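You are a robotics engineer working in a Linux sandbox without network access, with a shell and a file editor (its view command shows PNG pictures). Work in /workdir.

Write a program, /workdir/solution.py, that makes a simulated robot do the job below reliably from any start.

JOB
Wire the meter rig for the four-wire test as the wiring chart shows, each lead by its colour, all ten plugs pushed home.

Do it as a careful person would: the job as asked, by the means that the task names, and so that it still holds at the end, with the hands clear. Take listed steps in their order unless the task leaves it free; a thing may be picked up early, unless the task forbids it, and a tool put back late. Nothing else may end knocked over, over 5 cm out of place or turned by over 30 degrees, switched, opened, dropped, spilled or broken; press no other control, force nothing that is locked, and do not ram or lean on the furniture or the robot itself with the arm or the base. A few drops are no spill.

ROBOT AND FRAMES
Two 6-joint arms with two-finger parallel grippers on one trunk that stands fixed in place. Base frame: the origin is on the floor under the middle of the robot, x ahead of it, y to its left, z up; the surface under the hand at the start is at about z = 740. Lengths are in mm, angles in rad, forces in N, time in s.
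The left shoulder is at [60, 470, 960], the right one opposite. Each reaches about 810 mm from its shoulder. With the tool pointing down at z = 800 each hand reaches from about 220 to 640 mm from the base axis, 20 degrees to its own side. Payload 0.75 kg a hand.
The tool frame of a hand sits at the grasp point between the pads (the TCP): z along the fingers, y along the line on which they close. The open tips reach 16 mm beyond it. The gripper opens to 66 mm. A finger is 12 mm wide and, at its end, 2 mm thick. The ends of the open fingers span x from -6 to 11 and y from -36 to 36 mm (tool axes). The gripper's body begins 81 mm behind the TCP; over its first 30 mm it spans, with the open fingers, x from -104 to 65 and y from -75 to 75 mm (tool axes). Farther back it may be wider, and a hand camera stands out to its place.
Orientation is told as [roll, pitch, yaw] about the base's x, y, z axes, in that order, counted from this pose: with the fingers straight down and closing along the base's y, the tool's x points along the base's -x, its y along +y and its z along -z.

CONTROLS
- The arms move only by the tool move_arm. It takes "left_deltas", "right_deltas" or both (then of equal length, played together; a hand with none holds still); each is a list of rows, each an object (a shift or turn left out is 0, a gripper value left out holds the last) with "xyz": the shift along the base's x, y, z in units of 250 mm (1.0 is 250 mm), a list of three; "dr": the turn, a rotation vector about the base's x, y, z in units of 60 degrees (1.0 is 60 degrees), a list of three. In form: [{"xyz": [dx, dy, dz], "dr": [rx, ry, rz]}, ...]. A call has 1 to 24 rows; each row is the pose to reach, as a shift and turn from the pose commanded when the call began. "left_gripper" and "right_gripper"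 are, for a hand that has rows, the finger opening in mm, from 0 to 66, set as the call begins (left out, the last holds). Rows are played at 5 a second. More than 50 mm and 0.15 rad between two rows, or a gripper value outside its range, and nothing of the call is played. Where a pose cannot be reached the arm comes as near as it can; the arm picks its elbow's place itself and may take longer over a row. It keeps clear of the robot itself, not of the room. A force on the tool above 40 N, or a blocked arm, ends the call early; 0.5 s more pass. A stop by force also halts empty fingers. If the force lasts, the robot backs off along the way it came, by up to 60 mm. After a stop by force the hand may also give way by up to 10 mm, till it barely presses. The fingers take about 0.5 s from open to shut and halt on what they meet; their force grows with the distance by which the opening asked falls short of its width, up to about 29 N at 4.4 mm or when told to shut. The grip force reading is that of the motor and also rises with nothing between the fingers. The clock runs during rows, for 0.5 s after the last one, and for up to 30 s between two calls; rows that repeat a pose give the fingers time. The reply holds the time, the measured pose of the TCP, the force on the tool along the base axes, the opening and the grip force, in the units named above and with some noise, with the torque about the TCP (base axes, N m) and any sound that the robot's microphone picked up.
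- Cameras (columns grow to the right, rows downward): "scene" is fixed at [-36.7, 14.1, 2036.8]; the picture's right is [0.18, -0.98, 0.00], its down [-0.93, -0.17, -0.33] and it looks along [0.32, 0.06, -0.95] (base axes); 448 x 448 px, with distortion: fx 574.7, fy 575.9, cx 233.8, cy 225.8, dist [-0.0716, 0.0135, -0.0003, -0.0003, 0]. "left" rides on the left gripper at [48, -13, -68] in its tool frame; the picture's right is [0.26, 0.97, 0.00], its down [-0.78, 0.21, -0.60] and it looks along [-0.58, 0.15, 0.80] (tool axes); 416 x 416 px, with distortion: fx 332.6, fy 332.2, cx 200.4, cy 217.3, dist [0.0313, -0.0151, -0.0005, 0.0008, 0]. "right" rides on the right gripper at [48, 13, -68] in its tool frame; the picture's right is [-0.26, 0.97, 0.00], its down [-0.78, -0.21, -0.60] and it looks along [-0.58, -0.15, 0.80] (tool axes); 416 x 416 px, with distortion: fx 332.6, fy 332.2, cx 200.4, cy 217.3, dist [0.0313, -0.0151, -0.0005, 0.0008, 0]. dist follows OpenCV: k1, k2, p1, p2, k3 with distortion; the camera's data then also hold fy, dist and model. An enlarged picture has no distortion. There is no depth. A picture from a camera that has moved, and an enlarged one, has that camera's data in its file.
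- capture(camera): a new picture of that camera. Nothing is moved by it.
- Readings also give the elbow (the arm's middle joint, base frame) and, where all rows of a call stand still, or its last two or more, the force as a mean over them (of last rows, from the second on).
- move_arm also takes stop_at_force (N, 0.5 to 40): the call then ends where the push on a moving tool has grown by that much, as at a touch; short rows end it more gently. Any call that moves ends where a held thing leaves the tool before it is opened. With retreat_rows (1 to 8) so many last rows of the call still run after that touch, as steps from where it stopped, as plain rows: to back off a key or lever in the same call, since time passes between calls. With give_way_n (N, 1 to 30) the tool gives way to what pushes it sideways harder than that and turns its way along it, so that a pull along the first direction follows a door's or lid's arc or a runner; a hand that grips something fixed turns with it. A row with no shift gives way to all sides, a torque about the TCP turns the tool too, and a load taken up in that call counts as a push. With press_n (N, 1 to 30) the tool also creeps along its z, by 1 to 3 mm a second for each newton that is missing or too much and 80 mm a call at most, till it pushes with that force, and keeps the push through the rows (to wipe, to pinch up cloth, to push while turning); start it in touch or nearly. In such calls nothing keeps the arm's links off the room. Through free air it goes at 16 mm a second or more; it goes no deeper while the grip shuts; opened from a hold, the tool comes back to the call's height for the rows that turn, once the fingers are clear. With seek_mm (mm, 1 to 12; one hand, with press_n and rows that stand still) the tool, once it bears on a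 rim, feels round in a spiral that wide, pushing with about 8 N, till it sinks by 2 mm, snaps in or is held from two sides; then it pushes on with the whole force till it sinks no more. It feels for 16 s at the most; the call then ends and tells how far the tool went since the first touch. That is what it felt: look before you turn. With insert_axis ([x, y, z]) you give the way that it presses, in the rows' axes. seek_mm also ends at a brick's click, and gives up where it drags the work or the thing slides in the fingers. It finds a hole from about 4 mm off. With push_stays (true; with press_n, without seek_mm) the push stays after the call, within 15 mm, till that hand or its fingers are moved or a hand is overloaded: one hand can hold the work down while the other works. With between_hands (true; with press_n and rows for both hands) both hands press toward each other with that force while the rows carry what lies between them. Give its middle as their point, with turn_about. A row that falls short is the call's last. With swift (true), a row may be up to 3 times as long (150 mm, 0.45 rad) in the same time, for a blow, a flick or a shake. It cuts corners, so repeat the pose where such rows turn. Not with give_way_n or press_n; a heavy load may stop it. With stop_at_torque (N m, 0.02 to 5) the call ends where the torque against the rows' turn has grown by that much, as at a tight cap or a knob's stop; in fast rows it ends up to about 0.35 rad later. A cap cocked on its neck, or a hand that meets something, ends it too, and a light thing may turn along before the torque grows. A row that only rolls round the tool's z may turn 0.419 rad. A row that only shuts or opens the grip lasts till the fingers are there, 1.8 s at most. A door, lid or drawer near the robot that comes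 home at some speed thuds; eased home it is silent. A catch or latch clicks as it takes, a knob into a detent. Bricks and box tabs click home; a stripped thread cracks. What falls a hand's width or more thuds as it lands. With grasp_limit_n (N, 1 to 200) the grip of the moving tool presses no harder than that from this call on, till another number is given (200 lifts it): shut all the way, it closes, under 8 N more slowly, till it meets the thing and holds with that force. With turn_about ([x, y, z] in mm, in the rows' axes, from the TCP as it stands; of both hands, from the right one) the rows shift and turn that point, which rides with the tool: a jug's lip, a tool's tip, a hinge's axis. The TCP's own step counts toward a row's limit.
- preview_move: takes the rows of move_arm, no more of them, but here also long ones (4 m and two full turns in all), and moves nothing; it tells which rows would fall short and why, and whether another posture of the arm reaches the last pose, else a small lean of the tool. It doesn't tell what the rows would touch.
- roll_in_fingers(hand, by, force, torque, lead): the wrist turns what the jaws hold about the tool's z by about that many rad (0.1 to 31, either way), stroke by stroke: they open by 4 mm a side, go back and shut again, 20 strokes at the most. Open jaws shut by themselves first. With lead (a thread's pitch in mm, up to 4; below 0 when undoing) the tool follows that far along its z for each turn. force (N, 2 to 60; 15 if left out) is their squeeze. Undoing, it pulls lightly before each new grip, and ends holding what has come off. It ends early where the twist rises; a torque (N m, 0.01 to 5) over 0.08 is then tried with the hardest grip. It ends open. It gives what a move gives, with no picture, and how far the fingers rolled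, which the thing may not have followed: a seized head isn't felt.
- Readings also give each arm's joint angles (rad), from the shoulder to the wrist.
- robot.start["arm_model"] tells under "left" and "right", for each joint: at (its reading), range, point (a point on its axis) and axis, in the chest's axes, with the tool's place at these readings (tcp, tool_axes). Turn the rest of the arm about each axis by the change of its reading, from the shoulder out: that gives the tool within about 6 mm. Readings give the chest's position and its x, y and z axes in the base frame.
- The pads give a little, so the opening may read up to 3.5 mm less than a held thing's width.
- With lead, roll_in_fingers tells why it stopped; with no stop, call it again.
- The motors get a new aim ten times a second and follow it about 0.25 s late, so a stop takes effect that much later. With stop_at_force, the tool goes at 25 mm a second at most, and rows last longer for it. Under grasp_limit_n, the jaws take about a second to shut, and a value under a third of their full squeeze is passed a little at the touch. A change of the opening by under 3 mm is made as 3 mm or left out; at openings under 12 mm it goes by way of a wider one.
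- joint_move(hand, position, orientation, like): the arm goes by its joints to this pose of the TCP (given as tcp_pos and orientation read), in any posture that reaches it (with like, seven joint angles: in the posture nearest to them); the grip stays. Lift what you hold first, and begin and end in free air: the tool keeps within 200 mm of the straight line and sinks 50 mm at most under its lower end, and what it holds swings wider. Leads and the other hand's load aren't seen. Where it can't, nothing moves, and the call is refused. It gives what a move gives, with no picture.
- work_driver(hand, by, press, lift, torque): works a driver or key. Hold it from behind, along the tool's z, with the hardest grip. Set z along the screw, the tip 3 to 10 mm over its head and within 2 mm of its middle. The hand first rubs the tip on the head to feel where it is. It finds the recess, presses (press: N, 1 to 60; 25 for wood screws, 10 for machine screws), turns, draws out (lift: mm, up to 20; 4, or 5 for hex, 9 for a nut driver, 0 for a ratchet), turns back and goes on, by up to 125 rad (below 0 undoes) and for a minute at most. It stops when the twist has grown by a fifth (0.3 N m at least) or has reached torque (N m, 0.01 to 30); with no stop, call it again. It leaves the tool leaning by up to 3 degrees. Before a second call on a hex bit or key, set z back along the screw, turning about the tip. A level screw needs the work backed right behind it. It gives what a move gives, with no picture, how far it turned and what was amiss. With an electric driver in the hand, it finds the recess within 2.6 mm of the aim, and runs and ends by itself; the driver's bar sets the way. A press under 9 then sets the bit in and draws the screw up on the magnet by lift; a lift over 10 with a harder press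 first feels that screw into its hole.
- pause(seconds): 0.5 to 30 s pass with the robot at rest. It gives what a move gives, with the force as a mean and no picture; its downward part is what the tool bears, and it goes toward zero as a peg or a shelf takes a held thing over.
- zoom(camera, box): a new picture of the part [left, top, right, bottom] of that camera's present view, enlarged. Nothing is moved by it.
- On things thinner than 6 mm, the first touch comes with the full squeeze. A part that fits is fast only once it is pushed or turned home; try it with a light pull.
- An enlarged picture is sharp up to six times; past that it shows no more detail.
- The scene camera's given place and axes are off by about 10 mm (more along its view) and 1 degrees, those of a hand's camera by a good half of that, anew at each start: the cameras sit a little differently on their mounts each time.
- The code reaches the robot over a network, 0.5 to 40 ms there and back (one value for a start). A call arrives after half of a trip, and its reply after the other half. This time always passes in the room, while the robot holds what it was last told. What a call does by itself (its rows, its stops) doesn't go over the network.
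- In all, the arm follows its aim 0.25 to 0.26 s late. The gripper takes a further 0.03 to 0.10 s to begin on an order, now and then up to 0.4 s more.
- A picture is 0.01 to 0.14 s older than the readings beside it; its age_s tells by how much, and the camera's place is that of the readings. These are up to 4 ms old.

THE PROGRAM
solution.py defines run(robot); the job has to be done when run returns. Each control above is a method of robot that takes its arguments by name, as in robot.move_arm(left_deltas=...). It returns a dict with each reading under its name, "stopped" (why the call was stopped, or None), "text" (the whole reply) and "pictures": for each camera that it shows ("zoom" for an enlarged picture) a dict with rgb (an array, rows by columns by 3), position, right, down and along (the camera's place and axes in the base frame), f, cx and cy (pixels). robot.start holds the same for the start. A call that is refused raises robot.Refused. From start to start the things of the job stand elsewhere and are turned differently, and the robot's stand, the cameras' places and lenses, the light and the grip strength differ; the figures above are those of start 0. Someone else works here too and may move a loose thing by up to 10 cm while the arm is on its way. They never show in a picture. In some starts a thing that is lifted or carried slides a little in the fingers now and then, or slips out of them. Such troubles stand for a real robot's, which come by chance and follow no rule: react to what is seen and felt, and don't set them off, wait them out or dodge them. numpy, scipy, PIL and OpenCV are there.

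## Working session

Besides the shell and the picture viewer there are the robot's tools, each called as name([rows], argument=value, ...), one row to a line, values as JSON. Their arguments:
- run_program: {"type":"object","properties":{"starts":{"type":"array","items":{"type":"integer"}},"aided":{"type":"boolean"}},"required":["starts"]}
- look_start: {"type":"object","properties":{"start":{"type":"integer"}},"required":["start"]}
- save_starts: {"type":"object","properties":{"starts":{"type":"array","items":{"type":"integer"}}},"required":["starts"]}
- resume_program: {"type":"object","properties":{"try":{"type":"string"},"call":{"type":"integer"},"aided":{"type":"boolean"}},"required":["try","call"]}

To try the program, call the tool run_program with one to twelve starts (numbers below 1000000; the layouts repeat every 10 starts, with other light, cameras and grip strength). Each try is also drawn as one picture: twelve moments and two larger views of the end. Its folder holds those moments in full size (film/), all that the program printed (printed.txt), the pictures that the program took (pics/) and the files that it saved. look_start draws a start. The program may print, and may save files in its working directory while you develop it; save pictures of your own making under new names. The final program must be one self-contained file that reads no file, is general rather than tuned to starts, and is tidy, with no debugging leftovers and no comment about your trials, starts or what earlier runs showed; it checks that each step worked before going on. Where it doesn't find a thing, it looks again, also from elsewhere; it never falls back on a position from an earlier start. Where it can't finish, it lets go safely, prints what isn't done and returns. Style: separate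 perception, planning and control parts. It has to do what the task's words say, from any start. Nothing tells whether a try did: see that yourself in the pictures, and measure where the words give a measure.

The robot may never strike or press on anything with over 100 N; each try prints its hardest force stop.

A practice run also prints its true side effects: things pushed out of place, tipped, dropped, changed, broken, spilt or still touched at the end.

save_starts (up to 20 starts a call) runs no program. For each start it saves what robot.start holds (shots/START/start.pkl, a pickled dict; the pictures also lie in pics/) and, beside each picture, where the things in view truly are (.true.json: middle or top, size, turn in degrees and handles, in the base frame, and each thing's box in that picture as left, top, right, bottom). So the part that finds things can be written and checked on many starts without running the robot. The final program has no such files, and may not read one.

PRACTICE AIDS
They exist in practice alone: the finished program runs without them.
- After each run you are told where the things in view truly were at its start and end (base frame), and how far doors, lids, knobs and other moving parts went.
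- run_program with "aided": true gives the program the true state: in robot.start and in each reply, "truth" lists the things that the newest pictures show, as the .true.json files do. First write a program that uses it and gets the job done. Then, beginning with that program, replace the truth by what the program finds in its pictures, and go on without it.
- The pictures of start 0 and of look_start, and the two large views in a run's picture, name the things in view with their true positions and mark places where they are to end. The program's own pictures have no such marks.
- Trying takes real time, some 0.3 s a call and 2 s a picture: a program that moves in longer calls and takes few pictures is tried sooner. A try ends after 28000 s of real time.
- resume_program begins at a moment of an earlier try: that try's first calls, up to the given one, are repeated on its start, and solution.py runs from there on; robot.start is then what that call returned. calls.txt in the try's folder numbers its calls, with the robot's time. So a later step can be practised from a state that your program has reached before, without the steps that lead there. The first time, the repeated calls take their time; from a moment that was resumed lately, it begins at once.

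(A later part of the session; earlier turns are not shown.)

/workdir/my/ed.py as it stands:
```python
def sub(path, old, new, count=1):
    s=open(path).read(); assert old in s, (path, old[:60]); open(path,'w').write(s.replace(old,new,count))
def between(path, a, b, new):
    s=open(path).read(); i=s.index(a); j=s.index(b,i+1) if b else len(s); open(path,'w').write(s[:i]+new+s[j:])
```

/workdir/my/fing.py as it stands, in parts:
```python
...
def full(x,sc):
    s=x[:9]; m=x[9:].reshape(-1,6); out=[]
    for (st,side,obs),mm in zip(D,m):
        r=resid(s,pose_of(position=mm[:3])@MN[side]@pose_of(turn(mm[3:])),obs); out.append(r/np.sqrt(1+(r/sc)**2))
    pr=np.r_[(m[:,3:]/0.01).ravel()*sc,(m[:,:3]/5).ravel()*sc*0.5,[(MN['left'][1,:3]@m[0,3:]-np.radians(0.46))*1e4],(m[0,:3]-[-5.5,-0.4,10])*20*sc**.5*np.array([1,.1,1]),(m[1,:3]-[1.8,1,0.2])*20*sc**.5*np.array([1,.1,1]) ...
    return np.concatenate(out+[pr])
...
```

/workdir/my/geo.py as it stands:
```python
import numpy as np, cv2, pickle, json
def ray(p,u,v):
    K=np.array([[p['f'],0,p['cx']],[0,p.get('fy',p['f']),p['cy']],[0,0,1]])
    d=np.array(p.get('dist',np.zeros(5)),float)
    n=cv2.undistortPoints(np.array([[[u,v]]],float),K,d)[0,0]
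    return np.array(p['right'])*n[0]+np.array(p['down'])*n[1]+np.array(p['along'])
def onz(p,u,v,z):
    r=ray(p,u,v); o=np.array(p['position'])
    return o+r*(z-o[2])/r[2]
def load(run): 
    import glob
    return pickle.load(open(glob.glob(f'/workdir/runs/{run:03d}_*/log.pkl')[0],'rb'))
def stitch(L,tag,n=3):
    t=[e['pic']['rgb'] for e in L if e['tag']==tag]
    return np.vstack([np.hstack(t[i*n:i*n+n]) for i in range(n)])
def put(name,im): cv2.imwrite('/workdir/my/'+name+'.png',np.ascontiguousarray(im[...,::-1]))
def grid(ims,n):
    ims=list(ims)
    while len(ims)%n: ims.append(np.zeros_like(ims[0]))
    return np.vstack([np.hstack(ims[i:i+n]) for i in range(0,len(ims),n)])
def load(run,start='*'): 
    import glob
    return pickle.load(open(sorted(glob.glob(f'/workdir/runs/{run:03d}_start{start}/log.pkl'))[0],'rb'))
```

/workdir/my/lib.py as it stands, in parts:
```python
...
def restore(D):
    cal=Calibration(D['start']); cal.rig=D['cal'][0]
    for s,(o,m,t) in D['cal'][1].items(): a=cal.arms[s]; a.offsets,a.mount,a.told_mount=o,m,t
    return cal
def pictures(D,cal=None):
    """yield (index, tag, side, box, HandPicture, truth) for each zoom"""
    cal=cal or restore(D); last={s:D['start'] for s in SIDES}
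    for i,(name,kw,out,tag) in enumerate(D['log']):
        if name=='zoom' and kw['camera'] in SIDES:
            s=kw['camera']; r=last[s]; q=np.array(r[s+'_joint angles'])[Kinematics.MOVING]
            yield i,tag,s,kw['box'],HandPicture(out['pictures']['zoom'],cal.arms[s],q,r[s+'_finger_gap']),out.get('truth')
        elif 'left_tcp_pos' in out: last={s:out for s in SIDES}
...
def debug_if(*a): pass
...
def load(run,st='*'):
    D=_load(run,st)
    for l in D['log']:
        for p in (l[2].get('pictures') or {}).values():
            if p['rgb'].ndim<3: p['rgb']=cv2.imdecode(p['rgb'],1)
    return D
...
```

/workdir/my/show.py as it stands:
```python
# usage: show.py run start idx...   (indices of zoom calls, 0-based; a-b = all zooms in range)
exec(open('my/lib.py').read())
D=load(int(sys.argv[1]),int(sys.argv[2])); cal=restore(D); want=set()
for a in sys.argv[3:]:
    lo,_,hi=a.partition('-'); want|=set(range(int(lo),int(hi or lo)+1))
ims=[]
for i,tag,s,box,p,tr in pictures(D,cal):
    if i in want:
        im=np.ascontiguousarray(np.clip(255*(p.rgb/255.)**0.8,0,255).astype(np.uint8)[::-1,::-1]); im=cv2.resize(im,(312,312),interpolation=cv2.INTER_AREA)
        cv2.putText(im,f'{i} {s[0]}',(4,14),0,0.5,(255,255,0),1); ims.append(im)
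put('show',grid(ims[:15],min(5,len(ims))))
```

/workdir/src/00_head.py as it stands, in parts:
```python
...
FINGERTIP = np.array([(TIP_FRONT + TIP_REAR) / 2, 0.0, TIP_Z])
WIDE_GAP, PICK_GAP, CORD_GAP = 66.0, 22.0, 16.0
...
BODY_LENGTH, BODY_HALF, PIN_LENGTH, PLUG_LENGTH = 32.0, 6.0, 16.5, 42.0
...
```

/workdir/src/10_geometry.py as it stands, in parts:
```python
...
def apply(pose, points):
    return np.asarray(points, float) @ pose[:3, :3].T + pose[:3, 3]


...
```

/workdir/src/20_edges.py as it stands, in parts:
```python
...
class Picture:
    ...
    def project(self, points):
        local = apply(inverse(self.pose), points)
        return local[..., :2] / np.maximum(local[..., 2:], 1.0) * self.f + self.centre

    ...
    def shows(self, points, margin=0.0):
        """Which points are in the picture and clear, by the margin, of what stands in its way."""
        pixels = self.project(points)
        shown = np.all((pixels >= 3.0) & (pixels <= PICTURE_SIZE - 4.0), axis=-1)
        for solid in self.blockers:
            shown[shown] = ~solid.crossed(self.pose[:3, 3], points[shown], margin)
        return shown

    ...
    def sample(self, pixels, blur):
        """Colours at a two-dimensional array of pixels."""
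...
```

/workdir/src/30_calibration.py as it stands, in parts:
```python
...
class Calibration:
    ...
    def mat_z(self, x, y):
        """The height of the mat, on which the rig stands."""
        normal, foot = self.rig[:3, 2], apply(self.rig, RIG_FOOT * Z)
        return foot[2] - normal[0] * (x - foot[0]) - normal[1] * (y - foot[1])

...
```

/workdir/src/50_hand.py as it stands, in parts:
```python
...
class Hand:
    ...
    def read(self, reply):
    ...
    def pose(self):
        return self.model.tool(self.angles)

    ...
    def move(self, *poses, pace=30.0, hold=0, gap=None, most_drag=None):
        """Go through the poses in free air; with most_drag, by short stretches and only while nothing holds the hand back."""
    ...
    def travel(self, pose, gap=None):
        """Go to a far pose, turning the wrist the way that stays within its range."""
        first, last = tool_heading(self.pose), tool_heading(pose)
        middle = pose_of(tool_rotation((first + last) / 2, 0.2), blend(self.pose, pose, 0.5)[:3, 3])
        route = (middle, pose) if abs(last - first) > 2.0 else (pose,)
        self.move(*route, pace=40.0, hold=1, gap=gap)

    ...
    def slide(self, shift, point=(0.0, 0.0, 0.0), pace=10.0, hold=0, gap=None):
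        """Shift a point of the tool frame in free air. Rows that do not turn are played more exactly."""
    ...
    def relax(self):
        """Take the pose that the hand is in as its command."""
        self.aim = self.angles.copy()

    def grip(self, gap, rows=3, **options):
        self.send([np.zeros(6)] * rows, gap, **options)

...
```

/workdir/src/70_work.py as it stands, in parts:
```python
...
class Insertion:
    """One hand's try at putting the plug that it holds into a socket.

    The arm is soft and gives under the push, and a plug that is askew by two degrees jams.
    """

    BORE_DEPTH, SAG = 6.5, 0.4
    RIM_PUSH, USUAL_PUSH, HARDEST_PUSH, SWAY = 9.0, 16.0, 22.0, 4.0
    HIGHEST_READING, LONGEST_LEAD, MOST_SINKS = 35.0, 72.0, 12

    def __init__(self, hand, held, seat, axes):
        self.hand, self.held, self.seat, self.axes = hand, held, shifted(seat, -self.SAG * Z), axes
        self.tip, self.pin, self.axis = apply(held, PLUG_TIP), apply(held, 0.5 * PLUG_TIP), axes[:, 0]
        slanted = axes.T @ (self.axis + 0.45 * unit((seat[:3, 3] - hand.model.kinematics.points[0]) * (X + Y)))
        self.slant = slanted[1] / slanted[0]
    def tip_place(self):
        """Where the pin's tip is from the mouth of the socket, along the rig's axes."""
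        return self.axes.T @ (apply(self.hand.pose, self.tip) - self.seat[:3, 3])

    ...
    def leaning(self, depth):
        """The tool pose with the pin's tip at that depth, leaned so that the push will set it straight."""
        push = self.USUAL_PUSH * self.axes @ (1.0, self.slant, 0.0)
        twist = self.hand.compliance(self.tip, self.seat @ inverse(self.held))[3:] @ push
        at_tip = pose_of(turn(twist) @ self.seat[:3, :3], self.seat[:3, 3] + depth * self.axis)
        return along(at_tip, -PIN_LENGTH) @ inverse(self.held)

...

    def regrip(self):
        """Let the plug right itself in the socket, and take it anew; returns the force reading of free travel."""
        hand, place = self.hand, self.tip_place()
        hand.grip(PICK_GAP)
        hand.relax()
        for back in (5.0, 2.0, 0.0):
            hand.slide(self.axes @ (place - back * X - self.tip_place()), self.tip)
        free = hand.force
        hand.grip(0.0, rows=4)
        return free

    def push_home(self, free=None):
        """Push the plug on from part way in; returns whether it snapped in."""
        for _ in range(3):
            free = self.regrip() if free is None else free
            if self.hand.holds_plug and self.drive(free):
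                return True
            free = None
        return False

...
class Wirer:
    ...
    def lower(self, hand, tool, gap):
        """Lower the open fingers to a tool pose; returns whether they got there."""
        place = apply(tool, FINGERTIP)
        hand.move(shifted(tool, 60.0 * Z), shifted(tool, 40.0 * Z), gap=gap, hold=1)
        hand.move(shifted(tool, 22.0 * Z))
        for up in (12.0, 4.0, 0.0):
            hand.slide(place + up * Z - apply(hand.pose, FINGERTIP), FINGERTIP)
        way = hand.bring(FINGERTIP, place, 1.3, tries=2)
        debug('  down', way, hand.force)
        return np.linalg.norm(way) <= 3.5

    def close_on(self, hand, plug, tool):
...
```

```bash
cd /workdir && grep -E 'STEP|TROUBLE|STOP|pushed|chart|rim|drag' runs/024_start1/dbg.txt | cut -c1-130
```

```text
[118] chart [(('black', 'red', 'red', 'yellow', 'yellow', 'green', 'blue', 'black', 'green', 'blue'), 94)]
[127] STEP take_step black [456. 272.] (None, 'left', 'left', {'red', 'blue', 'green'})
[160] STEP take_step red [431.  -9.] (1, 'left', 'left', ())
[179]    drag 13.0 [419. 214. 832.] [10.1 -8.1 -5.5]
[180]    drag 14.0 [420. 248. 832.] [ 9.5 -7.1 -6.4]
[219]   pushed N 15.7 [-25.6   5.7   4.7] 26.6 snap bend 1.79 sways 7 None
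[233] STEP take_step blue [450. 168.] (None, 'left', 'left', {'red'})
[233] TROUBLE a move of the left arm was refused: row 1 steps farther than a row can; nothing moved
[245] STEP take_step blue [450. 168.] (None, 'left', 'left', {'red', 'green'})
[281] STEP take_step black [425. 222.] (None, 'left', 'left', {'red', 'blue', 'green'})
[315] STEP take_step red [347.  95.] (2, 'left', 'left', ())
[367]   pushed N 19.8 [-31.    8.6  -3.8] 32.4 snap bend 1.51 sways 2 None
[381] STEP take_step green [487. 328.] (None, 'left', 'right', ())
[422] STEP take_step green [430. -44.] (8, 'right', 'right', ())
[475]   pushed N 17.3 [-26.4  -9.8   2.7] 28.3 snap bend 1.39 sways 2 None
[489] STEP take_step green [408. 298.] (5, 'left', 'left', ())
[539]   pushed N 14.9 [-26.2   9.3   3. ] 28.0 snap bend 1.37 sways 1 None
[553] STEP take_step blue [434. 152.] (6, 'left', 'left', ())
[563] TROUBLE the left arm was stopped: stopped in row 2 (left hand): the force on the tool passed its limit at 47 N (the readings
[575] STEP take_step blue [414. 126.] (None, 'left', 'right', ())
[590]    drag 31.0 [412.  70. 820.] [-1.2 12.6  1.2]
[610] STEP take_step blue [358. -47.] (9, 'right', 'right', ())
[663]   pushed N 6.6 [-15.6   2.4   5.4] 16.7 snap bend 1.43 sways 5 None
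[677] STEP take_step black [406. 136.] (None, 'left', 'right', ())
[688] TROUBLE the pictures do not agree on how the black plug lies
[700] STEP take_step black [406. 136.] (None, 'left', 'right', ())
[711] TROUBLE the pictures do not agree on how the black plug lies
[723] STEP take_step black [406. 136.] (None, 'left', 'right', ())
[734] TROUBLE the pictures do not agree on how the black plug lies
[746] STEP take_step black [406. 137.] (None, 'left', 'right', ())
[757] TROUBLE the pictures do not agree on how the black plug lies
[787] STEP take_step blue [444. 160.] (6, 'left', 'left', ())
[802]    drag 19.0 [432. 157. 817.] [ 17.6  -9.4 -10.2]
[803]    drag 40.0 [443. 143. 813.] [ 17.2  -3.4 -12.3]
[804]    drag 66.0 [456. 133. 811.] [ 6.6 16.4 -0.8]
[804] TROUBLE something holds the left hand back
[816] STEP take_step blue [453. 154.] (6, 'left', 'left', ())
[841] TROUBLE the blue plug did not go into its socket
[853] STEP take_step yellow [ 459. -167.] (None, 'right', 'left', ())
[890] STEP take_step yellow [310.  50.] (3, 'left', 'left', ())
[938]   pushed N 9.2 [-20.    2.7  -2.6] 20.3 snap bend 1.45 sways 1 None
[952] STEP take_step yellow [ 394. -144.] (None, 'right', 'left', ())
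[989] STEP take_step blue [395. 172.] (None, 'left', 'left', {'yellow'})
[1006]    drag 27.0 [408. 139. 823.] [-4.9 18.2  0.2]
[1007]    drag 42.0 [418. 116. 816.] [-4.9 23.4  1.2]
[1007] TROUBLE something holds the left hand back
[1021] STEP take_step yellow [303.  42.] (4, 'left', 'left', ())
[1073]   pushed N 17.2 [-29.5  12.1   0.7] 31.9 snap bend 1.3 sways 3 None
[1087] STEP take_step blue [383. 152.] (6, 'left', 'left', ())
[1105]    drag 14.0 [405. 117. 820.] [13.4 -9.7 -8.2]
[1106]    drag 25.0 [417. 105. 818.] [14.3 -8.4 -9.8]
[1107]    drag 41.0 [432.  96. 818.] [4.6 7.6 1.5]
[1107] TROUBLE something holds the left hand back
[1159] STEP tug blue left [389.  55.] [301. -65.]
[1200] STEP take_step blue [306. -17.] (6, 'left', 'left', ())
[1220]    drag 14.0 [424.  32. 827.] [ 1.6 -2.3  5.4]
[1236] TROUBLE the blue plug did not go into its socket
[1248] STEP take_step blue [410.  -5.] (6, 'left', 'left', ())
[1263]    drag 13.0 [423.  33. 828.] [ 11.2 -12.6  -6. ]
[1266]    drag 13.0 [460.  33. 799.] [-0.3 -1.   4.5]
[1267]    drag 13.0 [460.  33. 799.] [ 1.3 -1.4  4.8]
[1293]   pushed N 14.9 [-26.6  10.4   2.1] 28.6 snap bend 1.23 sways 0 None
[1339] STEP tug black left [374.  69.] [301. -51.]
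[1350]    drag 12.0 [366.  75. 760.] [  9.6 -11.9  -3.3]
[1351]    drag 20.0 [362.  79. 765.] [ 10.9 -13.1  -8.3]
[1351] TROUBLE something holds the left hand back
[1396] STEP tug black left [366.  41.] [302. 191.]
[1455] STEP take_step black [287. 323.] (0, 'left', 'left', ())
[1485] TROUBLE the black plug did not go into its socket
[1515] STEP take_step black [315. 292.] (0, 'left', 'left', ())
[1542] TROUBLE the black plug did not go into its socket
[1572] STEP take_step black [313. 230.] (0, 'left', 'left', ())
[1630]   pushed N 10.0 [-20.5   0.1   5.4] 21.2 thudsnap bend 1.79 sways 7 None
[1662] STEP take_step black [364. 119.] (None, 'left', 'right', ())
[1679]    drag 17.0 [360. 107. 832.] [ 4.9  2.3 -1.9]
[1680]    drag 13.0 [351.  99. 831.] [-5.6  7.1  2. ]
[1681]    drag 13.0 [346.  93. 831.] [-7.4  7.6  3. ]
[1683]    drag 12.0 [336.  79. 829.] [-8.3  8.6  2.3]
[1684]    drag 13.0 [333.  76. 828.] [-8.6  8.   2.9]
[1685]    drag 14.0 [335.  75. 799.] [ 4.4 -1.3  4.5]
[1686]    drag 14.0 [335.  76. 794.] [ 2.4 -1.1  4.9]
[1700] STEP take_step black [320.  78.] (7, 'right', 'right', ())
[1717]    drag 13.0 [362.  31. 826.] [ 9.3 13.5 -5.6]
[1718]    drag 13.0 [373.  20. 826.] [ 8.6 11.4 -6.3]
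[1719]    drag 14.0 [383.  10. 827.] [ 9.  12.8 -7.1]
[1720]    drag 16.0 [395.   0. 828.] [ 8.4 13.  -7.8]
[1721]    drag 17.0 [406. -11. 830.] [ 8.1 10.9 -7.1]
[1722]    drag 16.0 [430. -14. 830.] [-6.6 -9.4  2.8]
[1723]    drag 17.0 [443. -13. 816.] [-1.5 -0.6  3.6]
[1724]    drag 15.0 [442. -14. 798.] [-3.6 -4.2  4.1]
[1725]    drag 15.0 [442. -14. 798.] [-2.8 -3.5  3.5]
[1755]   pushed N 21.7 [-32.3 -13.6   7.5] 35.8 snap bend 1.31 sways 5 None
```

```bash
cd /workdir && cat my/seg.sh; sh my/seg.sh 024_start1 541 580 150; sh my/seg.sh 024_start1 670 690 150;  sh my/seg.sh 024_start1 787 842 150; python3 my/show.py 24 1 554-560 678-687 788-800
```

```text
awk -v a=$2 -v b=$3 '{n=substr($1,2)+0} n>=a && n<=b' /workdir/runs/$1/dbg.txt | sed 's/  */ /g; s/\[ /[/g; s/ \]/]/g' | cut -c1-${4:-130}
[544] seated green 0.86 [-0.09 -0.35 -0.64 -49.93 1.86 -0.65] 1.0
[553] loose yel(435,-228,-20;0.96) yel(458,-168,-20;0.96) blu(434,152,-10;0.84) bla(404,212,114;0.76) blu(405,129,162;0.68)
[553] STEP take_step blue [434. 152.] (6, 'left', 'left', ())
[557] lying 335 0.61 0.68 [0.43 -1. -0.91 1.39 -0.66 -1.14]
[557] grasp [15. 0.] -25.0 False [448.63 149.45 748.1 -0.06 -0.64 -11.15]
[563] TROUBLE the left arm was stopped: stopped in row 2 (left hand): the force on the tool passed its limit at 47 N (the readings are from after the 
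[575] loose yel(436,-227,-20;0.97) yel(458,-168,-20;0.96) blu(437,155,-14;0.86) bla(409,212,112;0.80) blu(414,126,-10;0.73)
[575] STEP take_step blue [414. 126.] (None, 'left', 'right', ())
[579] lying 402 0.78 0.75 [0.92 0.68 -0.66 2.67 9.7 1.85]
[579] grasp [15. 0.] -13.0 False [426.1 124.93 747.26 1.17 9.6 -13.87]
[677] loose yel(436,-228,-20;0.97) yel(458,-167,-20;0.96) bla(406,136,164;0.80) blu(442,157,30;0.69) bla(393,107,170;0.63) blu(428,-141,160;0.61)
[677] STEP take_step black [406. 136.] (None, 'left', 'right', ())
[688] TROUBLE the pictures do not agree on how the black plug lies
[787] loose yel(436,-227,-20;0.96) yel(458,-167,-20;0.96) bla(406,137,164;0.78) blu(444,160,30;0.73) bla(393,107,170;0.62)
[787] STEP take_step blue [444. 160.] (6, 'left', 'left', ())
[791] lying 300 0.54 0.77 [-3.43 -0.25 3.61 -26.65 -6.01 -0.96]
[791] grasp [15. 0.] -16.0 False [454.35 167.23 751.55 1.6 -5.87 30.43]
[798] down [-1.69 -0.45 -0.69] [7. -3.7 0.4]
[799] gap 13.2
[801] held (120, 0.7, array([0.89, -0.1 , -0.07, 68.64, -0.21, 0.16])) 13.0
[802] drag 19.0 [432. 157. 817.] [17.6 -9.4 -10.2]
[803] drag 40.0 [443. 143. 813.] [17.2 -3.4 -12.3]
[804] drag 66.0 [456. 133. 811.] [6.6 16.4 -0.8]
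[804] TROUBLE something holds the left hand back
[816] loose yel(436,-227,-20;0.96) yel(458,-167,-20;0.96) blu(453,154,44;0.76)
[816] STEP take_step blue [453. 154.] (6, 'left', 'left', ())
[820] lying 273 0.51 0.78 [-0.74 0.35 -0.3 -15.57 5. 1.51]
[820] grasp [15. 0.] -25.0 False [463.76 166.43 747.65 -2.01 4.88 44.79]
[825] down [0.81 0.07 -0.07] [1.2 -1.8 4.6]
[826] gap 12.8
[828] held (125, 0.75, array([-0.49, -0.01, 5.95, 26.78, -14.09, 3.32])) 12.8
[828] lay [421. 168. 747.9 0. 0. 0.]
[841] TROUBLE the blue plug did not go into its socket
```

View /workdir/my/show.png

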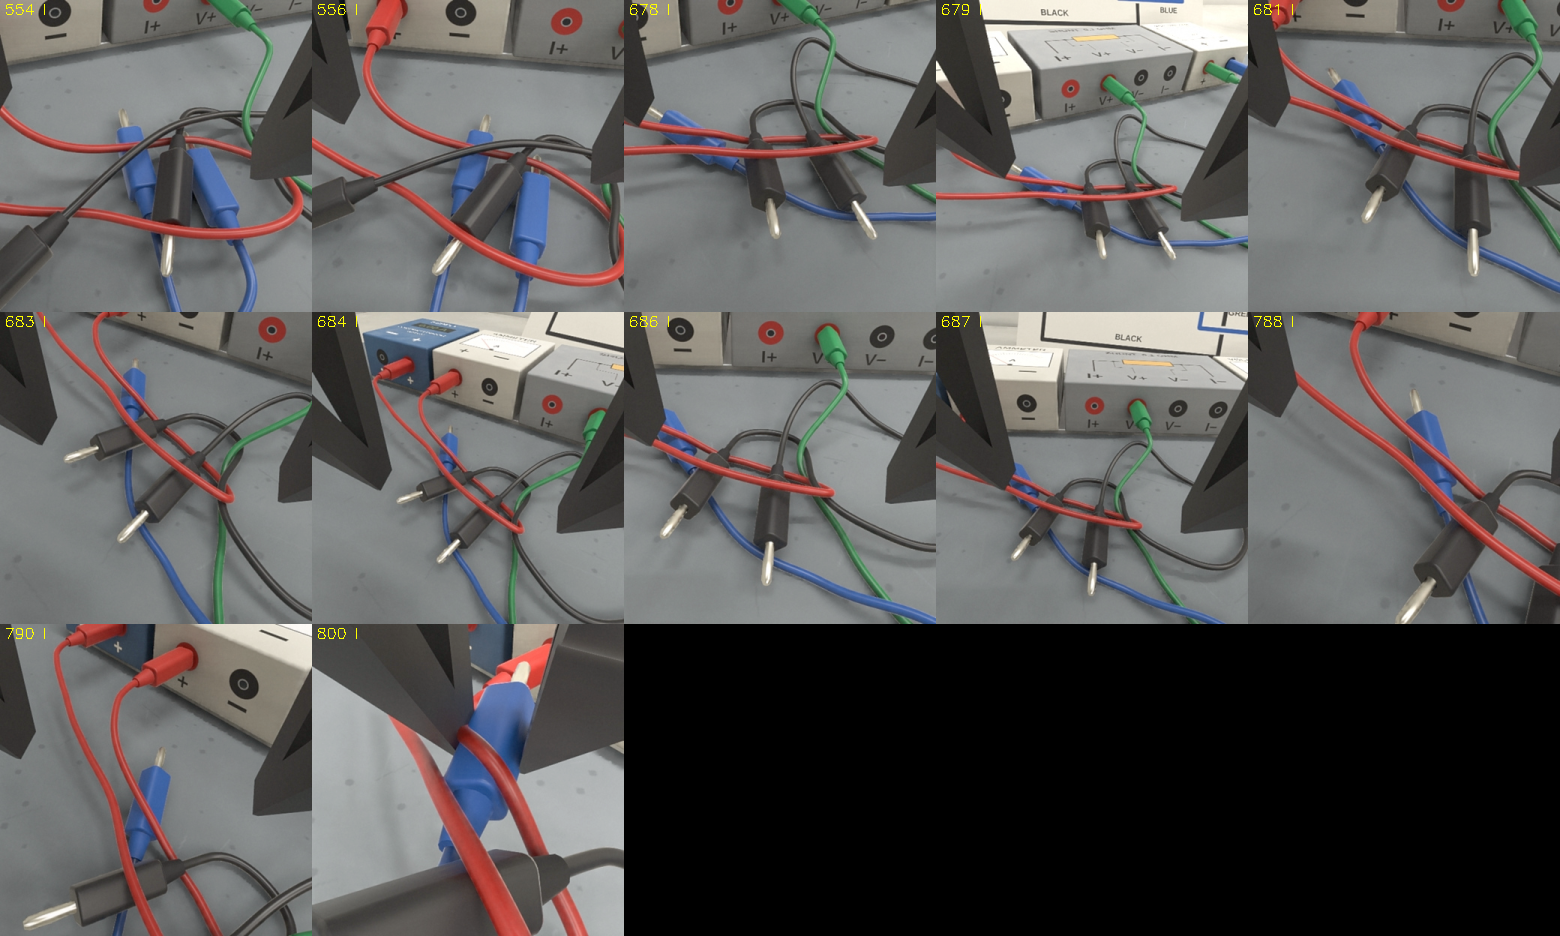

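```bash
cd /workdir && sh my/seg.sh 024_start0 422 455 150; echo; sh my/seg.sh 024_start1 1200 1237 150 | grep -v drag; echo; sh my/seg.sh 024_start1 1455 1543 150| grep -v drag; python3 - <<'P'
exec(open('my/lib.py').read())
D=load(24,1)
for i in list(range(557,566))+[231,232,233]:
    n,kw,o,tag=D['log'][i]
    if n=='move_arm': print(i,n,len(kw.get('left_deltas',[])),np.round(o['left_tcp_pos']),np.round(o['left_ft_force']),o['left_finger_gap'],o['left_finger_force'],(o['stopped'] or '')[:60], o.get('heard'))
    else: print(i,n)
for st in (0,1):
    D=load(24,st)
    print(st,[(i,o.get('heard'),np.round(o['left_tcp_pos']).tolist()) for i,(n,kw,o,tag) in enumerate(D['log']) if o.get('heard') and 'snap' not in str(o.get('heard'))])
P
```

```text
[422] loose yel(393,-241,-20;0.98) bla(350,106,-34;0.96) yel(415,-222,6;0.96) blu(412,82,52;0.95) gre(405,350,20;0.94) gre(426,289,14;0.93) bla(357,30
[422] STEP take_step blue [412. 82.] (6, 'left', 'right', ())
[426] lying 450 0.82 0.98 [-0.2 -0.62 0.53 -1.89 0.08 -0.22]
[426] grasp [15. 0.] -19.0 False [423.66 92.5 749.11 -0.03 0.07 53.78]
[431] down [-0.61 0.45 -0.03] [2.4 -1.6 4.3]
[432] gap 10.8
[434] held (134, 0.99, array([-0.32, 0.19, -0.16, -1.33, -0.23, 0.24])) 10.8
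[444] held (122, 0.85, array([0.24, 0.17, 1.05, -0. , -5.58, 0.02])) 10.8
[444] lay [433. -48. 751.42 -20. 0. 0.]
[454] TROUBLE the blue plug did not go into its socket

[1200] loose blu(306,-17,74;0.95)
[1200] STEP take_step blue [306. -17.] (6, 'left', 'left', ())
[1205] lying 533 0.95 0.96 [-0.56 0.35 0.55 -15.51 0.76 -0.03]
[1205] grasp [3. 0.] -19.0 False [310.26 0.81 748.43 -0.48 0.64 73.87]
[1210] down [0.52 -0.17 -0.03] [1.8 -2.9 3.9]
[1211] gap 12.2
[1213] held (148, 0.74, array([-1.24, 0.26, 0.25, -6.14, 7.23, 2.44])) 12.2
[1225] held (157, 0.9, array([1.07, 0.14, 0.16, 72.71, -5.62, 5.04])) 12.2
[1225] lay [421. -12. 749.57 -10. 0. 0.]
[1236] TROUBLE the blue plug did not go into its socket

[1455] loose bla(287,323,174;0.64)
[1455] STEP take_step black [287. 323.] (0, 'left', 'left', ())
[1459] lying 341 0.62 0.93 [0.58 -0.49 1.9 -4.34 -2.3 -1.56]
[1459] grasp [15. 0.] -19.0 True [272.8 325.95 749.57 3.55 -0.23 172.51]
[1465] down [-0.86 0.29 -0.14] [-3. 3.3 -1.6]
[1466] gap 13.2
[1468] held (156, 0.82, array([-1.12, 0.05, -1.8 , 39.55, 3.09, -0.88])) 13.2
[1468] lay [325. 300. 747.72 0. 0. 70.01]
[1485] TROUBLE the black plug did not go into its socket
[1497] loose
[1515] loose bla(315,292,124;0.90)
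[1515] STEP take_step black [315. 292.] (0, 'left', 'left', ())
[1519] lying 530 0.95 0.94 [-0.3 -0.4 -0.06 10.86 -0.17 -0.73]
[1519] grasp [15. 0.] -16.0 True [306.07 305.39 747.74 0.11 -0.06 123.27]
[1526] down [-1.7 0.59 -0.19] [-6.9 2.9 0.8]
[1527] gap 11.8
[1529] held (133, 0.78, array([0.3 , 0.12, -0.32, 9.65, 0.61, 0.06])) 11.8
[1529] lay [325. 240. 747.75 0. 0. 70.01]
[1542] TROUBLE the black plug did not go into its socket
557 move_arm 3 [421. 172. 798.] [-5.  5.  5.] 21.8 0.0  None
558 move_arm 1 [424. 165. 783.] [-6.  6.  4.] 21.8 0.1  None
559 move_arm 2 [425. 165. 774.] [ 2. -3.  5.] 21.8 0.0  None
560 move_arm 2 [425. 163. 769.] [-1. -2. 15.] 22.4 2.2  None
561 move_arm 2 [426. 164. 768.] [-1. -2. 28.] 22.4 1.8  None
562 move_arm 2 [426. 163. 768.] [-3.  3.  3.] 22.0 0.7 stopped in row 2 (left hand): the force on the tool passed i None
563 move_arm 3 [426. 163. 769.] [-5.  3.  1.] 21.9 0.4  None
564 move_arm 2 [422. 164. 780.] [ 9. -9. -8.] 21.8 0.0  None
565 move_arm 4 [421. 166. 835.] [ 0.  0. -9.] 21.8 0.0  None
231 zoom
232 zoom
233 move_arm 3 [ 405.  341. 1062.] [ 0.  1. -7.] 21.8 0.0  None
0 [(787, 'thud', [374.0, -4.0, 760.0])]
1 [(1428, 'thud', [408.0, 340.0, 1050.0])]
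```

```bash
cd /workdir && sh my/seg.sh 024_start0 655 766 125 | cut -c1-125 | awk 'NR<=75'
```

```text
[661] held (121, 0.85, array([0.07, 0.12, -0.06, -1.49, -0.78, -0.09])) 10.8
[665] enter -19.1 N 0.0 [-1.13 -0.97] [-10.4 8.6 4.9] T482,18,771 p-3 w3
[666] enter -17.1 N 0.0 [0.23 -0.61] [-9.1 7.3 4.4] T484,19,771 p-3 w3
[667] enter -14.4 N 0.0 [-0.12 1.31] [-10. 10. 4.2] T487,19,773 p-3 w3
[668] enter -13.2 N 0.0 [-0.41 0.56] [-10.3 9.4 2.8] T489,19,773 p-3 w3
[669] enter -11.8 N 0.2 [-0.08 0.41] [-13.8 11.6 5.4] T490,19,773 p-3 w3
[670] enter -11.6 N 0.8 [-0.45 0.05] [-15.1 13.1 6.4] T490,19,772 p-3 w3
[671] enter -11.6 N 1.4 [-0.46 -0.11] [-15.8 13. 6.2] T490,19,772 p-3 w3
[672] enter -11.2 N 2.1 [-0.8 -0.6] [-14.5 12.1 5.7] T490,19,772 p-4 w3
[673] enter -11.0 N 2.8 [-0.91 -0.96] [-15.5 11.7 5.8] T490,19,772 p-4 w3
[674] enter -10.9 N 3.6 [-1. -0.92] [-17.6 12.4 6.2] T490,19,772 p-4 w2
[675] enter -11.3 N 4.5 [-1.03 -0.71] [-18.5 12.9 6.8] T490,19,772 p-4 w2
[676] enter -11.0 N 5.2 [-0.88 -0.66] [-15.9 9.2 3.7] T491,19,772 p-4 w2
[677] enter -10.5 N 5.9 [-0.8 -0.58] [-19.1 11.8 4.9] T491,19,772 p-4 w2
[678] enter -10.3 N 6.6 [-0.89 -0.61] [-20.4 12.6 6.2] T491,19,772 p-4 w2
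[679] enter -10.1 N 7.3 [-0.87 -0.8] [-20.9 12.4 6.9] T491,19,772 p-4 w1
[680] enter -9.9 N 8.1 [-1.23 -1.56] [-22.6 13.9 6.5] T491,19,772 p-5 w1
[680] push -9.9 N 12.6 [-5.87 -1.81 0.] [-22.6 13.9 6.5] T491,19,772 p-5 w1
[681] push -9.4 N 14.4 [-4.29 -1.42 -0.2] [-24.4 12.3 6.1] T492,20,772 p-5 w0
[682] push -8.9 N 16.4 [-3.91 -1.63 -0.12] [-26.4 11.9 6.3] T492,20,772 p-5 w0
[683] push -4.8 N 11.6 [-0.25 -0.12 1.23] [-21.6 8.3 4.8] T496,21,773 p-3 w-1
[684] push -4.5 N 16.4 [-6.8 -0.83 1.09] [-26.4 14.8 5.5] T496,21,773 p-2 w0
[685] push -3.9 N 18.4 [-3.03 -1.55 1.36] [-28.4 11. 6.2] T497,21,773 p-2 w-1
[686] push -3.4 N 20.0 [-6.24 -1.34 1.22] [-30. 14.2 6.] T497,21,773 p-2 w-1
[687] push -2.7 N 24.0 [-6.5 -5.26 0.68] [-34.1 14.4 9.9] T498,21,773 p-2 w-1
[688] push -2.1 N 14.1 [3.9 -6.14 0.22] [-24.1 4.1 10.8] T498,21,773 p-3 w-1
[689] push 0.1 N 0.9 [10.15 -3.8 -0.25] [-10.8 -2. 8.5] T498,21,773 p-3 w-1
[690] push 0.4 N 1.4 [6.44 -3.59 -0.22] [-11.3 1.7 8.3] T498,21,773 p-3 w-1
[691] push -0.1 N 11.3 [-3.85 -1.71 -0.09] [-21.3 11.9 6.4] T498,21,773 p-3 w-1
[692] push -0.3 N 15.6 [-5.29 1.17 0.01] [-25.6 13.3 3.5] T498,21,773 p-3 w-1
[693] push -0.0 N 19.2 [-3.74 -2.75 -0.03] [-29.2 11.7 7.4] T498,21,773 p-2 w-1
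[694] push 0.3 N 24.6 [-7. -5.96 -0.63] [-34.7 14.9 10.6] T498,21,773 p-2 w-1
[695] pushed N 24.6 [-2.7 2.9 2.1] 4.5 bend 1.3 sways 9 STOP
[701] push -0.8 N 1.2 [-2.41 0.6 0.] [-8.9 9.1 2.3] T497,21,774 p0 w0
[702] push -0.8 N 7.2 [-2.67 1.57 0.06] [-14.9 9.3 1.3] T497,22,774 p0 w-1
[703] push -0.9 N 9.1 [-2.89 1.17 -0.04] [-16.8 9.5 1.7] T497,22,774 p0 w-1
[704] push -0.7 N 13.1 [-5.14 -0.95 -0.34] [-20.9 11.7 3.8] T497,22,774 p0 w-2
[705] push -0.8 N 14.6 [-4.55 0.34 -0.42] [-22.3 11.1 2.5] T497,22,774 p1 w-2
[706] push -0.8 N 16.5 [-4.06 1.83 0.01] [-24.2 10.6 1.] T497,22,774 p1 w-2
[707] push -0.8 N 18.4 [-5.09 0.23 -0.23] [-26.2 11.6 2.6] T497,22,774 p1 w-2
[708] push -0.8 N 21.0 [-6.02 -2.28 -0.4] [-28.8 12.5 5.1] T497,22,774 p1 w-2
[709] push -0.8 N 24.0 [-6.76 -3.1 -0.84] [-31.8 13.2 5.9] T497,22,774 p1 w-3
[710] push -0.4 N 24.3 [-4.77 -5.8 -1.59] [-32.1 11.2 8.6] T497,22,774 p-1 w-4
[711] push -0.1 N 7.7 [7.4 -7.06 -1.98] [-15.4 -0.8 9.9] T497,22,773 p-1 w-4
[712] push 0.2 N 7.5 [2.71 -5.44 -2.39] [-15.2 3.9 8.3] T498,22,773 p-2 w-4
[713] push 0.3 N 14.9 [-4.27 -6.06 -2.42] [-22.7 10.8 8.9] T498,22,773 p-3 w-3
[714] push 0.2 N 21.0 [-8.43 -3.38 -2.36] [-28.8 14.9 6.2] T498,22,773 p-3 w-3
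[715] push 0.2 N 25.2 [-8.68 -6.3 -2.51] [-33. 15.1 9.1] T498,22,773 p-2 w-3
[715] pushed N 25.2 [-33. 15.1 9.1] 37.4 bend 1.23 sways 7 None
[721] push 1.4 N -1.7 [2.01 -1.9 0.] [-10.5 9.2 4.4] T497,21,774 p-1 w-1
[722] push 1.3 N 1.4 [-0.62 -1. -0.04] [-13.6 11.8 3.5] T497,21,774 p0 w-1
[723] push 1.2 N 2.3 [0.48 0.09 -0.05] [-14.5 10.7 2.4] T497,22,774 p0 w-1
[724] push 1.3 N 6.0 [-2.17 -1.32 -0.12] [-18.2 13.3 3.8] T497,22,774 p0 w-1
[725] push 1.1 N 4.4 [0.25 -0.12 -0.06] [-16.6 10.9 2.6] T497,22,774 p0 w-1
[726] push 1.1 N 7.0 [-3.88 -1.12 -0.15] [-19.2 15. 3.6] T497,22,774 p1 w-1
[727] push 1.1 N 10.4 [-2.21 -1.54 -0.18] [-22.6 13.3 4.] T497,22,774 p1 w-2
[728] push 1.1 N 10.3 [-1.01 -1.25 -0.35] [-22.5 12.1 3.7] T497,22,774 p1 w-2
[729] push 1.1 N 13.2 [-4.64 0.15 -0.3] [-25.4 15.7 2.3] T497,22,775 p1 w-2
[730] push 1.3 N 15.0 [-2.95 0.14 -0.48] [-27.2 14. 2.3] T497,22,775 p2 w-2
[731] push 1.3 N 17.8 [-5.79 -1.07 -0.67] [-30.1 16.8 3.5] T497,22,775 p2 w-2
[732] push 1.3 N 20.6 [-5.13 -4.48 -0.83] [-32.9 16.1 6.9] T497,22,775 p2 w-2
[733] push 1.5 N 10.8 [3.88 -3.96 -1.45] [-23. 7.2 6.4] T497,22,774 p0 w-3
[734] push 1.5 N 14.5 [-1.06 -3.47 -1.61] [-26.7 12.1 5.9] T497,22,774 p0 w-3
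[735] push 1.7 N 17.5 [-7.29 -3.26 -1.74] [-29.8 18.3 5.7] T497,22,774 p0 w-3
[736] push 2.0 N 14.9 [-4.26 -3.46 -1.77] [-27.2 15.3 5.9] T497,22,774 p0 w-3
[737] push 2.9 N 21.1 [-10.33 -3.27 -1.94] [-33.4 21.3 5.7] T498,22,774 p-1 w-3
[738] pushed N 21.1 [-3.9 3.1 0.9] 5.1 bend 1.21 sways 7 STOP
[755] held (145, 0.8, array([-6.38, 0.25, 5.83, -0.37, -8.77, 0.56])) 10.8
[755] lay [433. 24. 748.48 0. 0. 0.]
[766] TROUBLE the green plug did not go into its socket
```

```bash
cd /workdir && python3 - <<'P'
exec(open('my/ed.py').read())
sub('src/50_hand.py','self.move(*route, pace=40.0, hold=1, gap=gap)','self.move(*route, hold=1, gap=gap)')
sub('src/70_work.py','''            hand.slide(place + up * Z - apply(hand.pose, FINGERTIP), FINGERTIP)
        way = hand.bring''','''            hand.slide(place + up * Z - apply(hand.pose, FINGERTIP), FINGERTIP)
            debug_if(apply(hand.pose, FINGERTIP)[2] > place[2] + up + 3.0, '  high', up, apply(hand.pose, FINGERTIP)[2] - place[2] - up, hand.force)
            if apply(hand.pose, FINGERTIP)[2] > place[2] + up + 5.5:
                return False
        way = hand.bring''')
between('src/70_work.py','    def regrip(self):','    def push_home(','''    def regrip(self):
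        """Let the plug right itself in the socket, and take it anew; returns the force reading of free travel."""
        hand, depth = self.hand, min(self.tip_place()[0], PIN_LENGTH - self.DETENT)
        hand.grip(PICK_GAP)
        hand.relax()
        hand.move(self.leaning(depth - 8.0))
        for back in (5.0, 2.0, 0.0):
            hand.slide(self.axes @ ((depth - back) * X - self.tip_place()), self.tip)
        free = hand.force
        hand.grip(0.0, rows=4)
        return free

''')
sub('src/70_work.py','BORE_DEPTH, SAG = 6.5, 0.4','BORE_DEPTH, DETENT, SAG = 6.5, 3.5, 0.4')
exec(open('my/lib.py').read())
D=load(24,1)
for i in list(range(1418,1432)):
    n,kw,o,tag=D['log'][i]
    if n=='move_arm': print(i,n,len(kw.get('left_deltas',[])),np.round(o['left_tcp_pos']),np.round(o['left_ft_force']),o['left_finger_gap'],o['left_finger_force'],(o['stopped'] or '')[:60], o.get('heard'))
P
python3 my/show.py 24 1 1372-1380 1438-1447
```

```text
1418 move_arm 2 [310. 177. 810.] [  8. -10.  -6.] 1.4 31.5  None
1419 move_arm 2 [307. 188. 811.] [ 9. -9. -6.] 1.4 31.3  None
1420 move_arm 2 [304. 200. 812.] [  9. -10.  -5.] 1.4 31.0  None
1421 move_arm 2 [303. 200. 799.] [ 2. -4.  4.] 1.4 31.2  None
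1422 move_arm 2 [303. 200. 788.] [ 3. -3.  4.] 1.3 30.3  None
1423 move_arm 2 [303. 200. 777.] [ 3. -3.  5.] 1.3 30.7  None
1424 move_arm 1 [303. 200. 776.] [ 2. -3.  4.] 1.3 30.9  None
1425 move_arm 3 [303. 201. 775.] [-1. -0.  5.] 22.3 0.0  None
1426 move_arm 2 [300. 204. 785.] [ 0.  0. -8.] 22.4 0.0  None
1427 move_arm 4 [301. 204. 841.] [ 1. -0. -9.] 22.4 0.2  None
1428 move_arm 9 [ 408.  340. 1050.] [-1.  2. -6.] 66.0 0.1  thud
```

View /workdir/my/show.png

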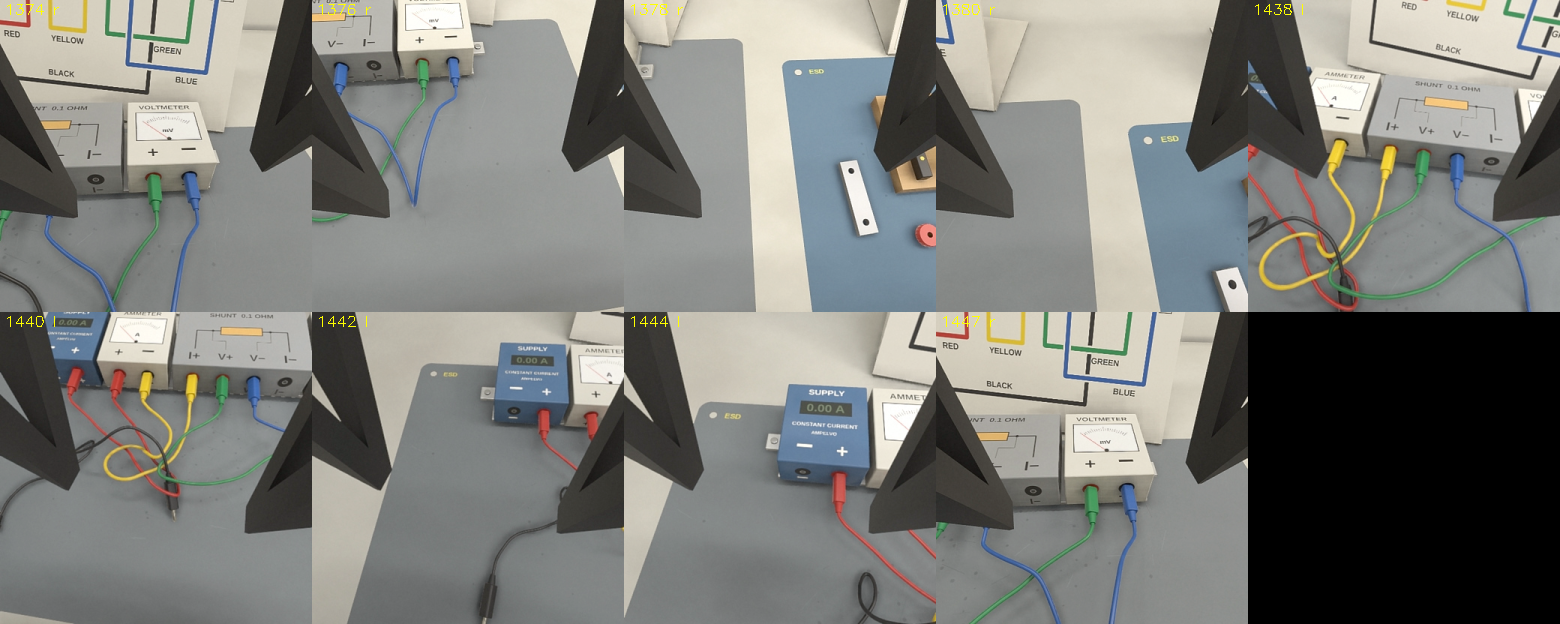

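```bash
cd /workdir && cat > my/top.py <<'P'
# usage: top.py run start [first last]  - top-down mosaic at each survey
exec(open('my/lib.py').read())
D=load(int(sys.argv[1]),int(sys.argv[2])); cal=restore(D); lo,hi=(int(sys.argv[3]),int(sys.argv[4])) if len(sys.argv)>3 else (0,9999)
groups=[]
for i,tag,s,box,p,tr in pictures(D,cal):
    if tag=='survey' and lo<=i<=hi:
        if groups and groups[-1][-1][0]==i-1: groups[-1].append((i,p))
        else: groups.append([(i,p)])
x,y=np.mgrid[580:200:-1.55,440:-330:-1.55]; pts=np.stack([x,y,cal.mat_z(x,y)+5],-1); ims=[]
for g in groups[:15]:
    out=np.zeros(x.shape+(3,),np.float32); best=np.full(x.shape,1e9)
    for i,p in g:
        ok=p.shows(pts,1.5); d=np.where(ok,np.abs(y-p.pose[1,3]),1e9); c=p.sample(p.project(pts),0.5)
        out[d<best]=c[d<best]; best=np.minimum(best,d)
    im=np.ascontiguousarray(np.clip(255*(out/255.)**0.8,0,255).astype(np.uint8)); cv2.putText(im,str(g[-1][0]+1),(4,240),0,0.5,(255,255,0),1); ims.append(im)
put('show',grid(ims,3))
P
python3 my/top.py 24 1 0 800
```

```text
(no output)
```

View /workdir/my/show.png

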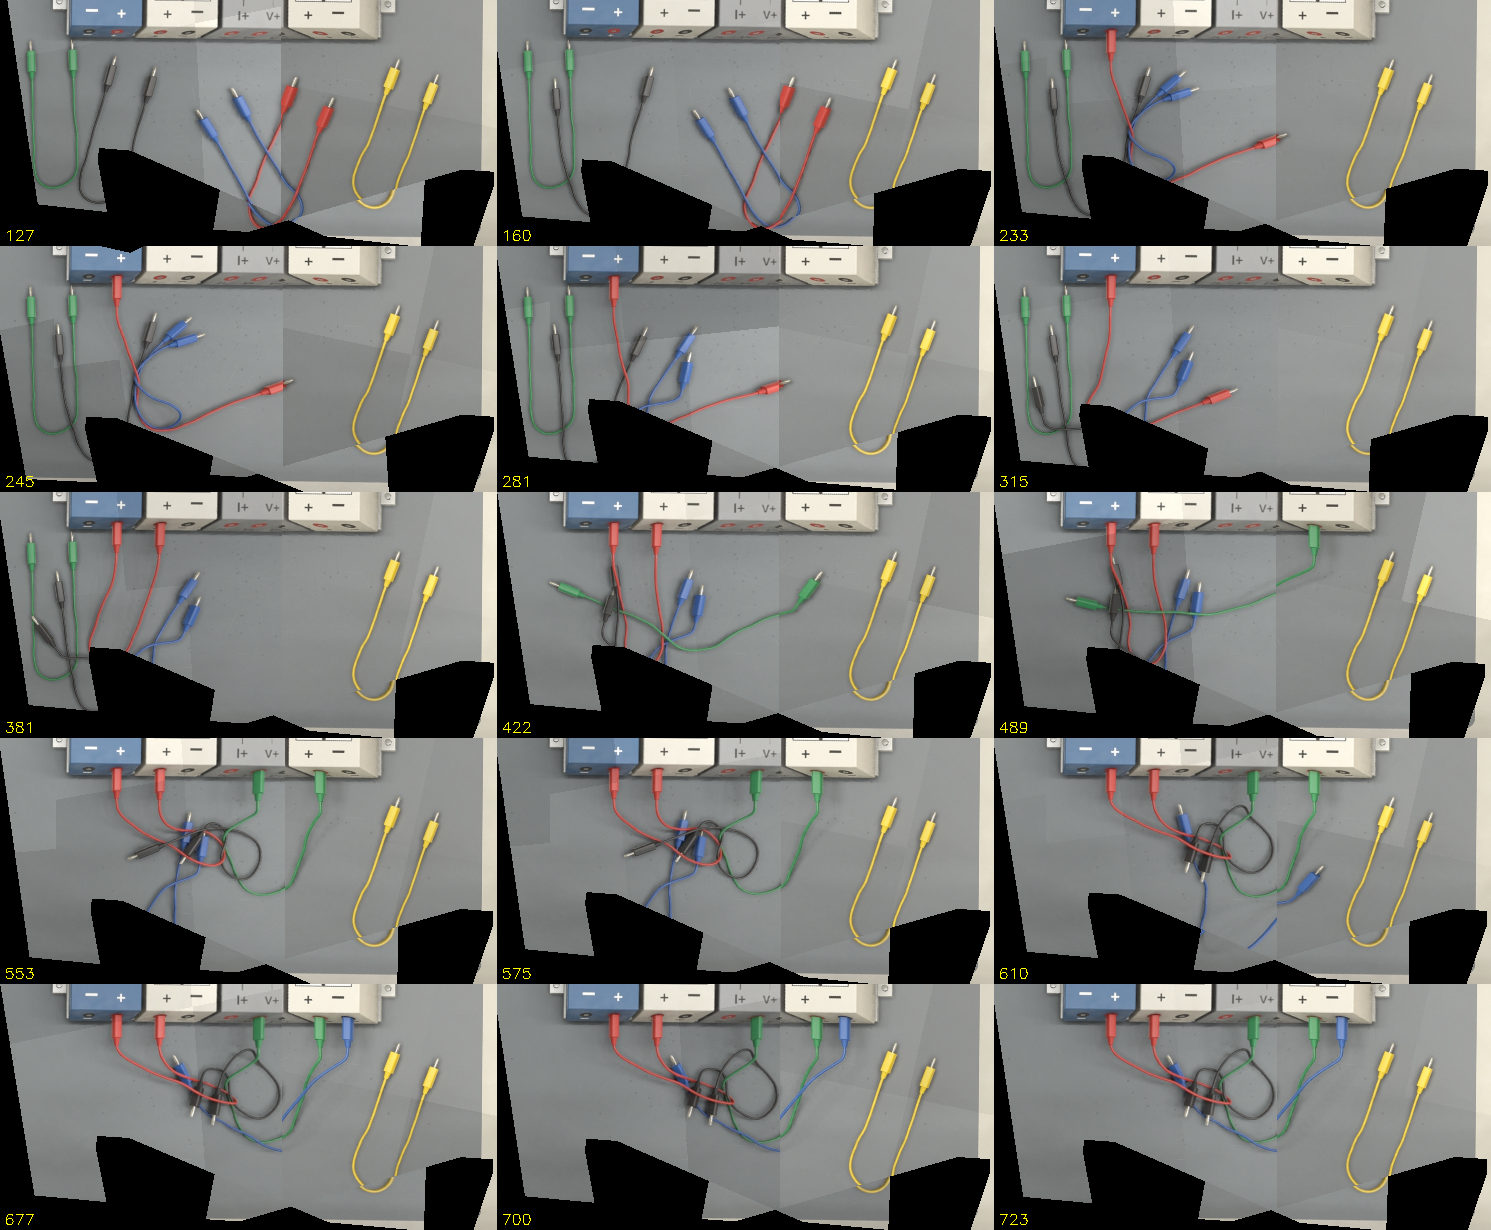

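```bash
cd /workdir && python3 my/top.py 24 0 0 1200
```

```text
(no output)
```

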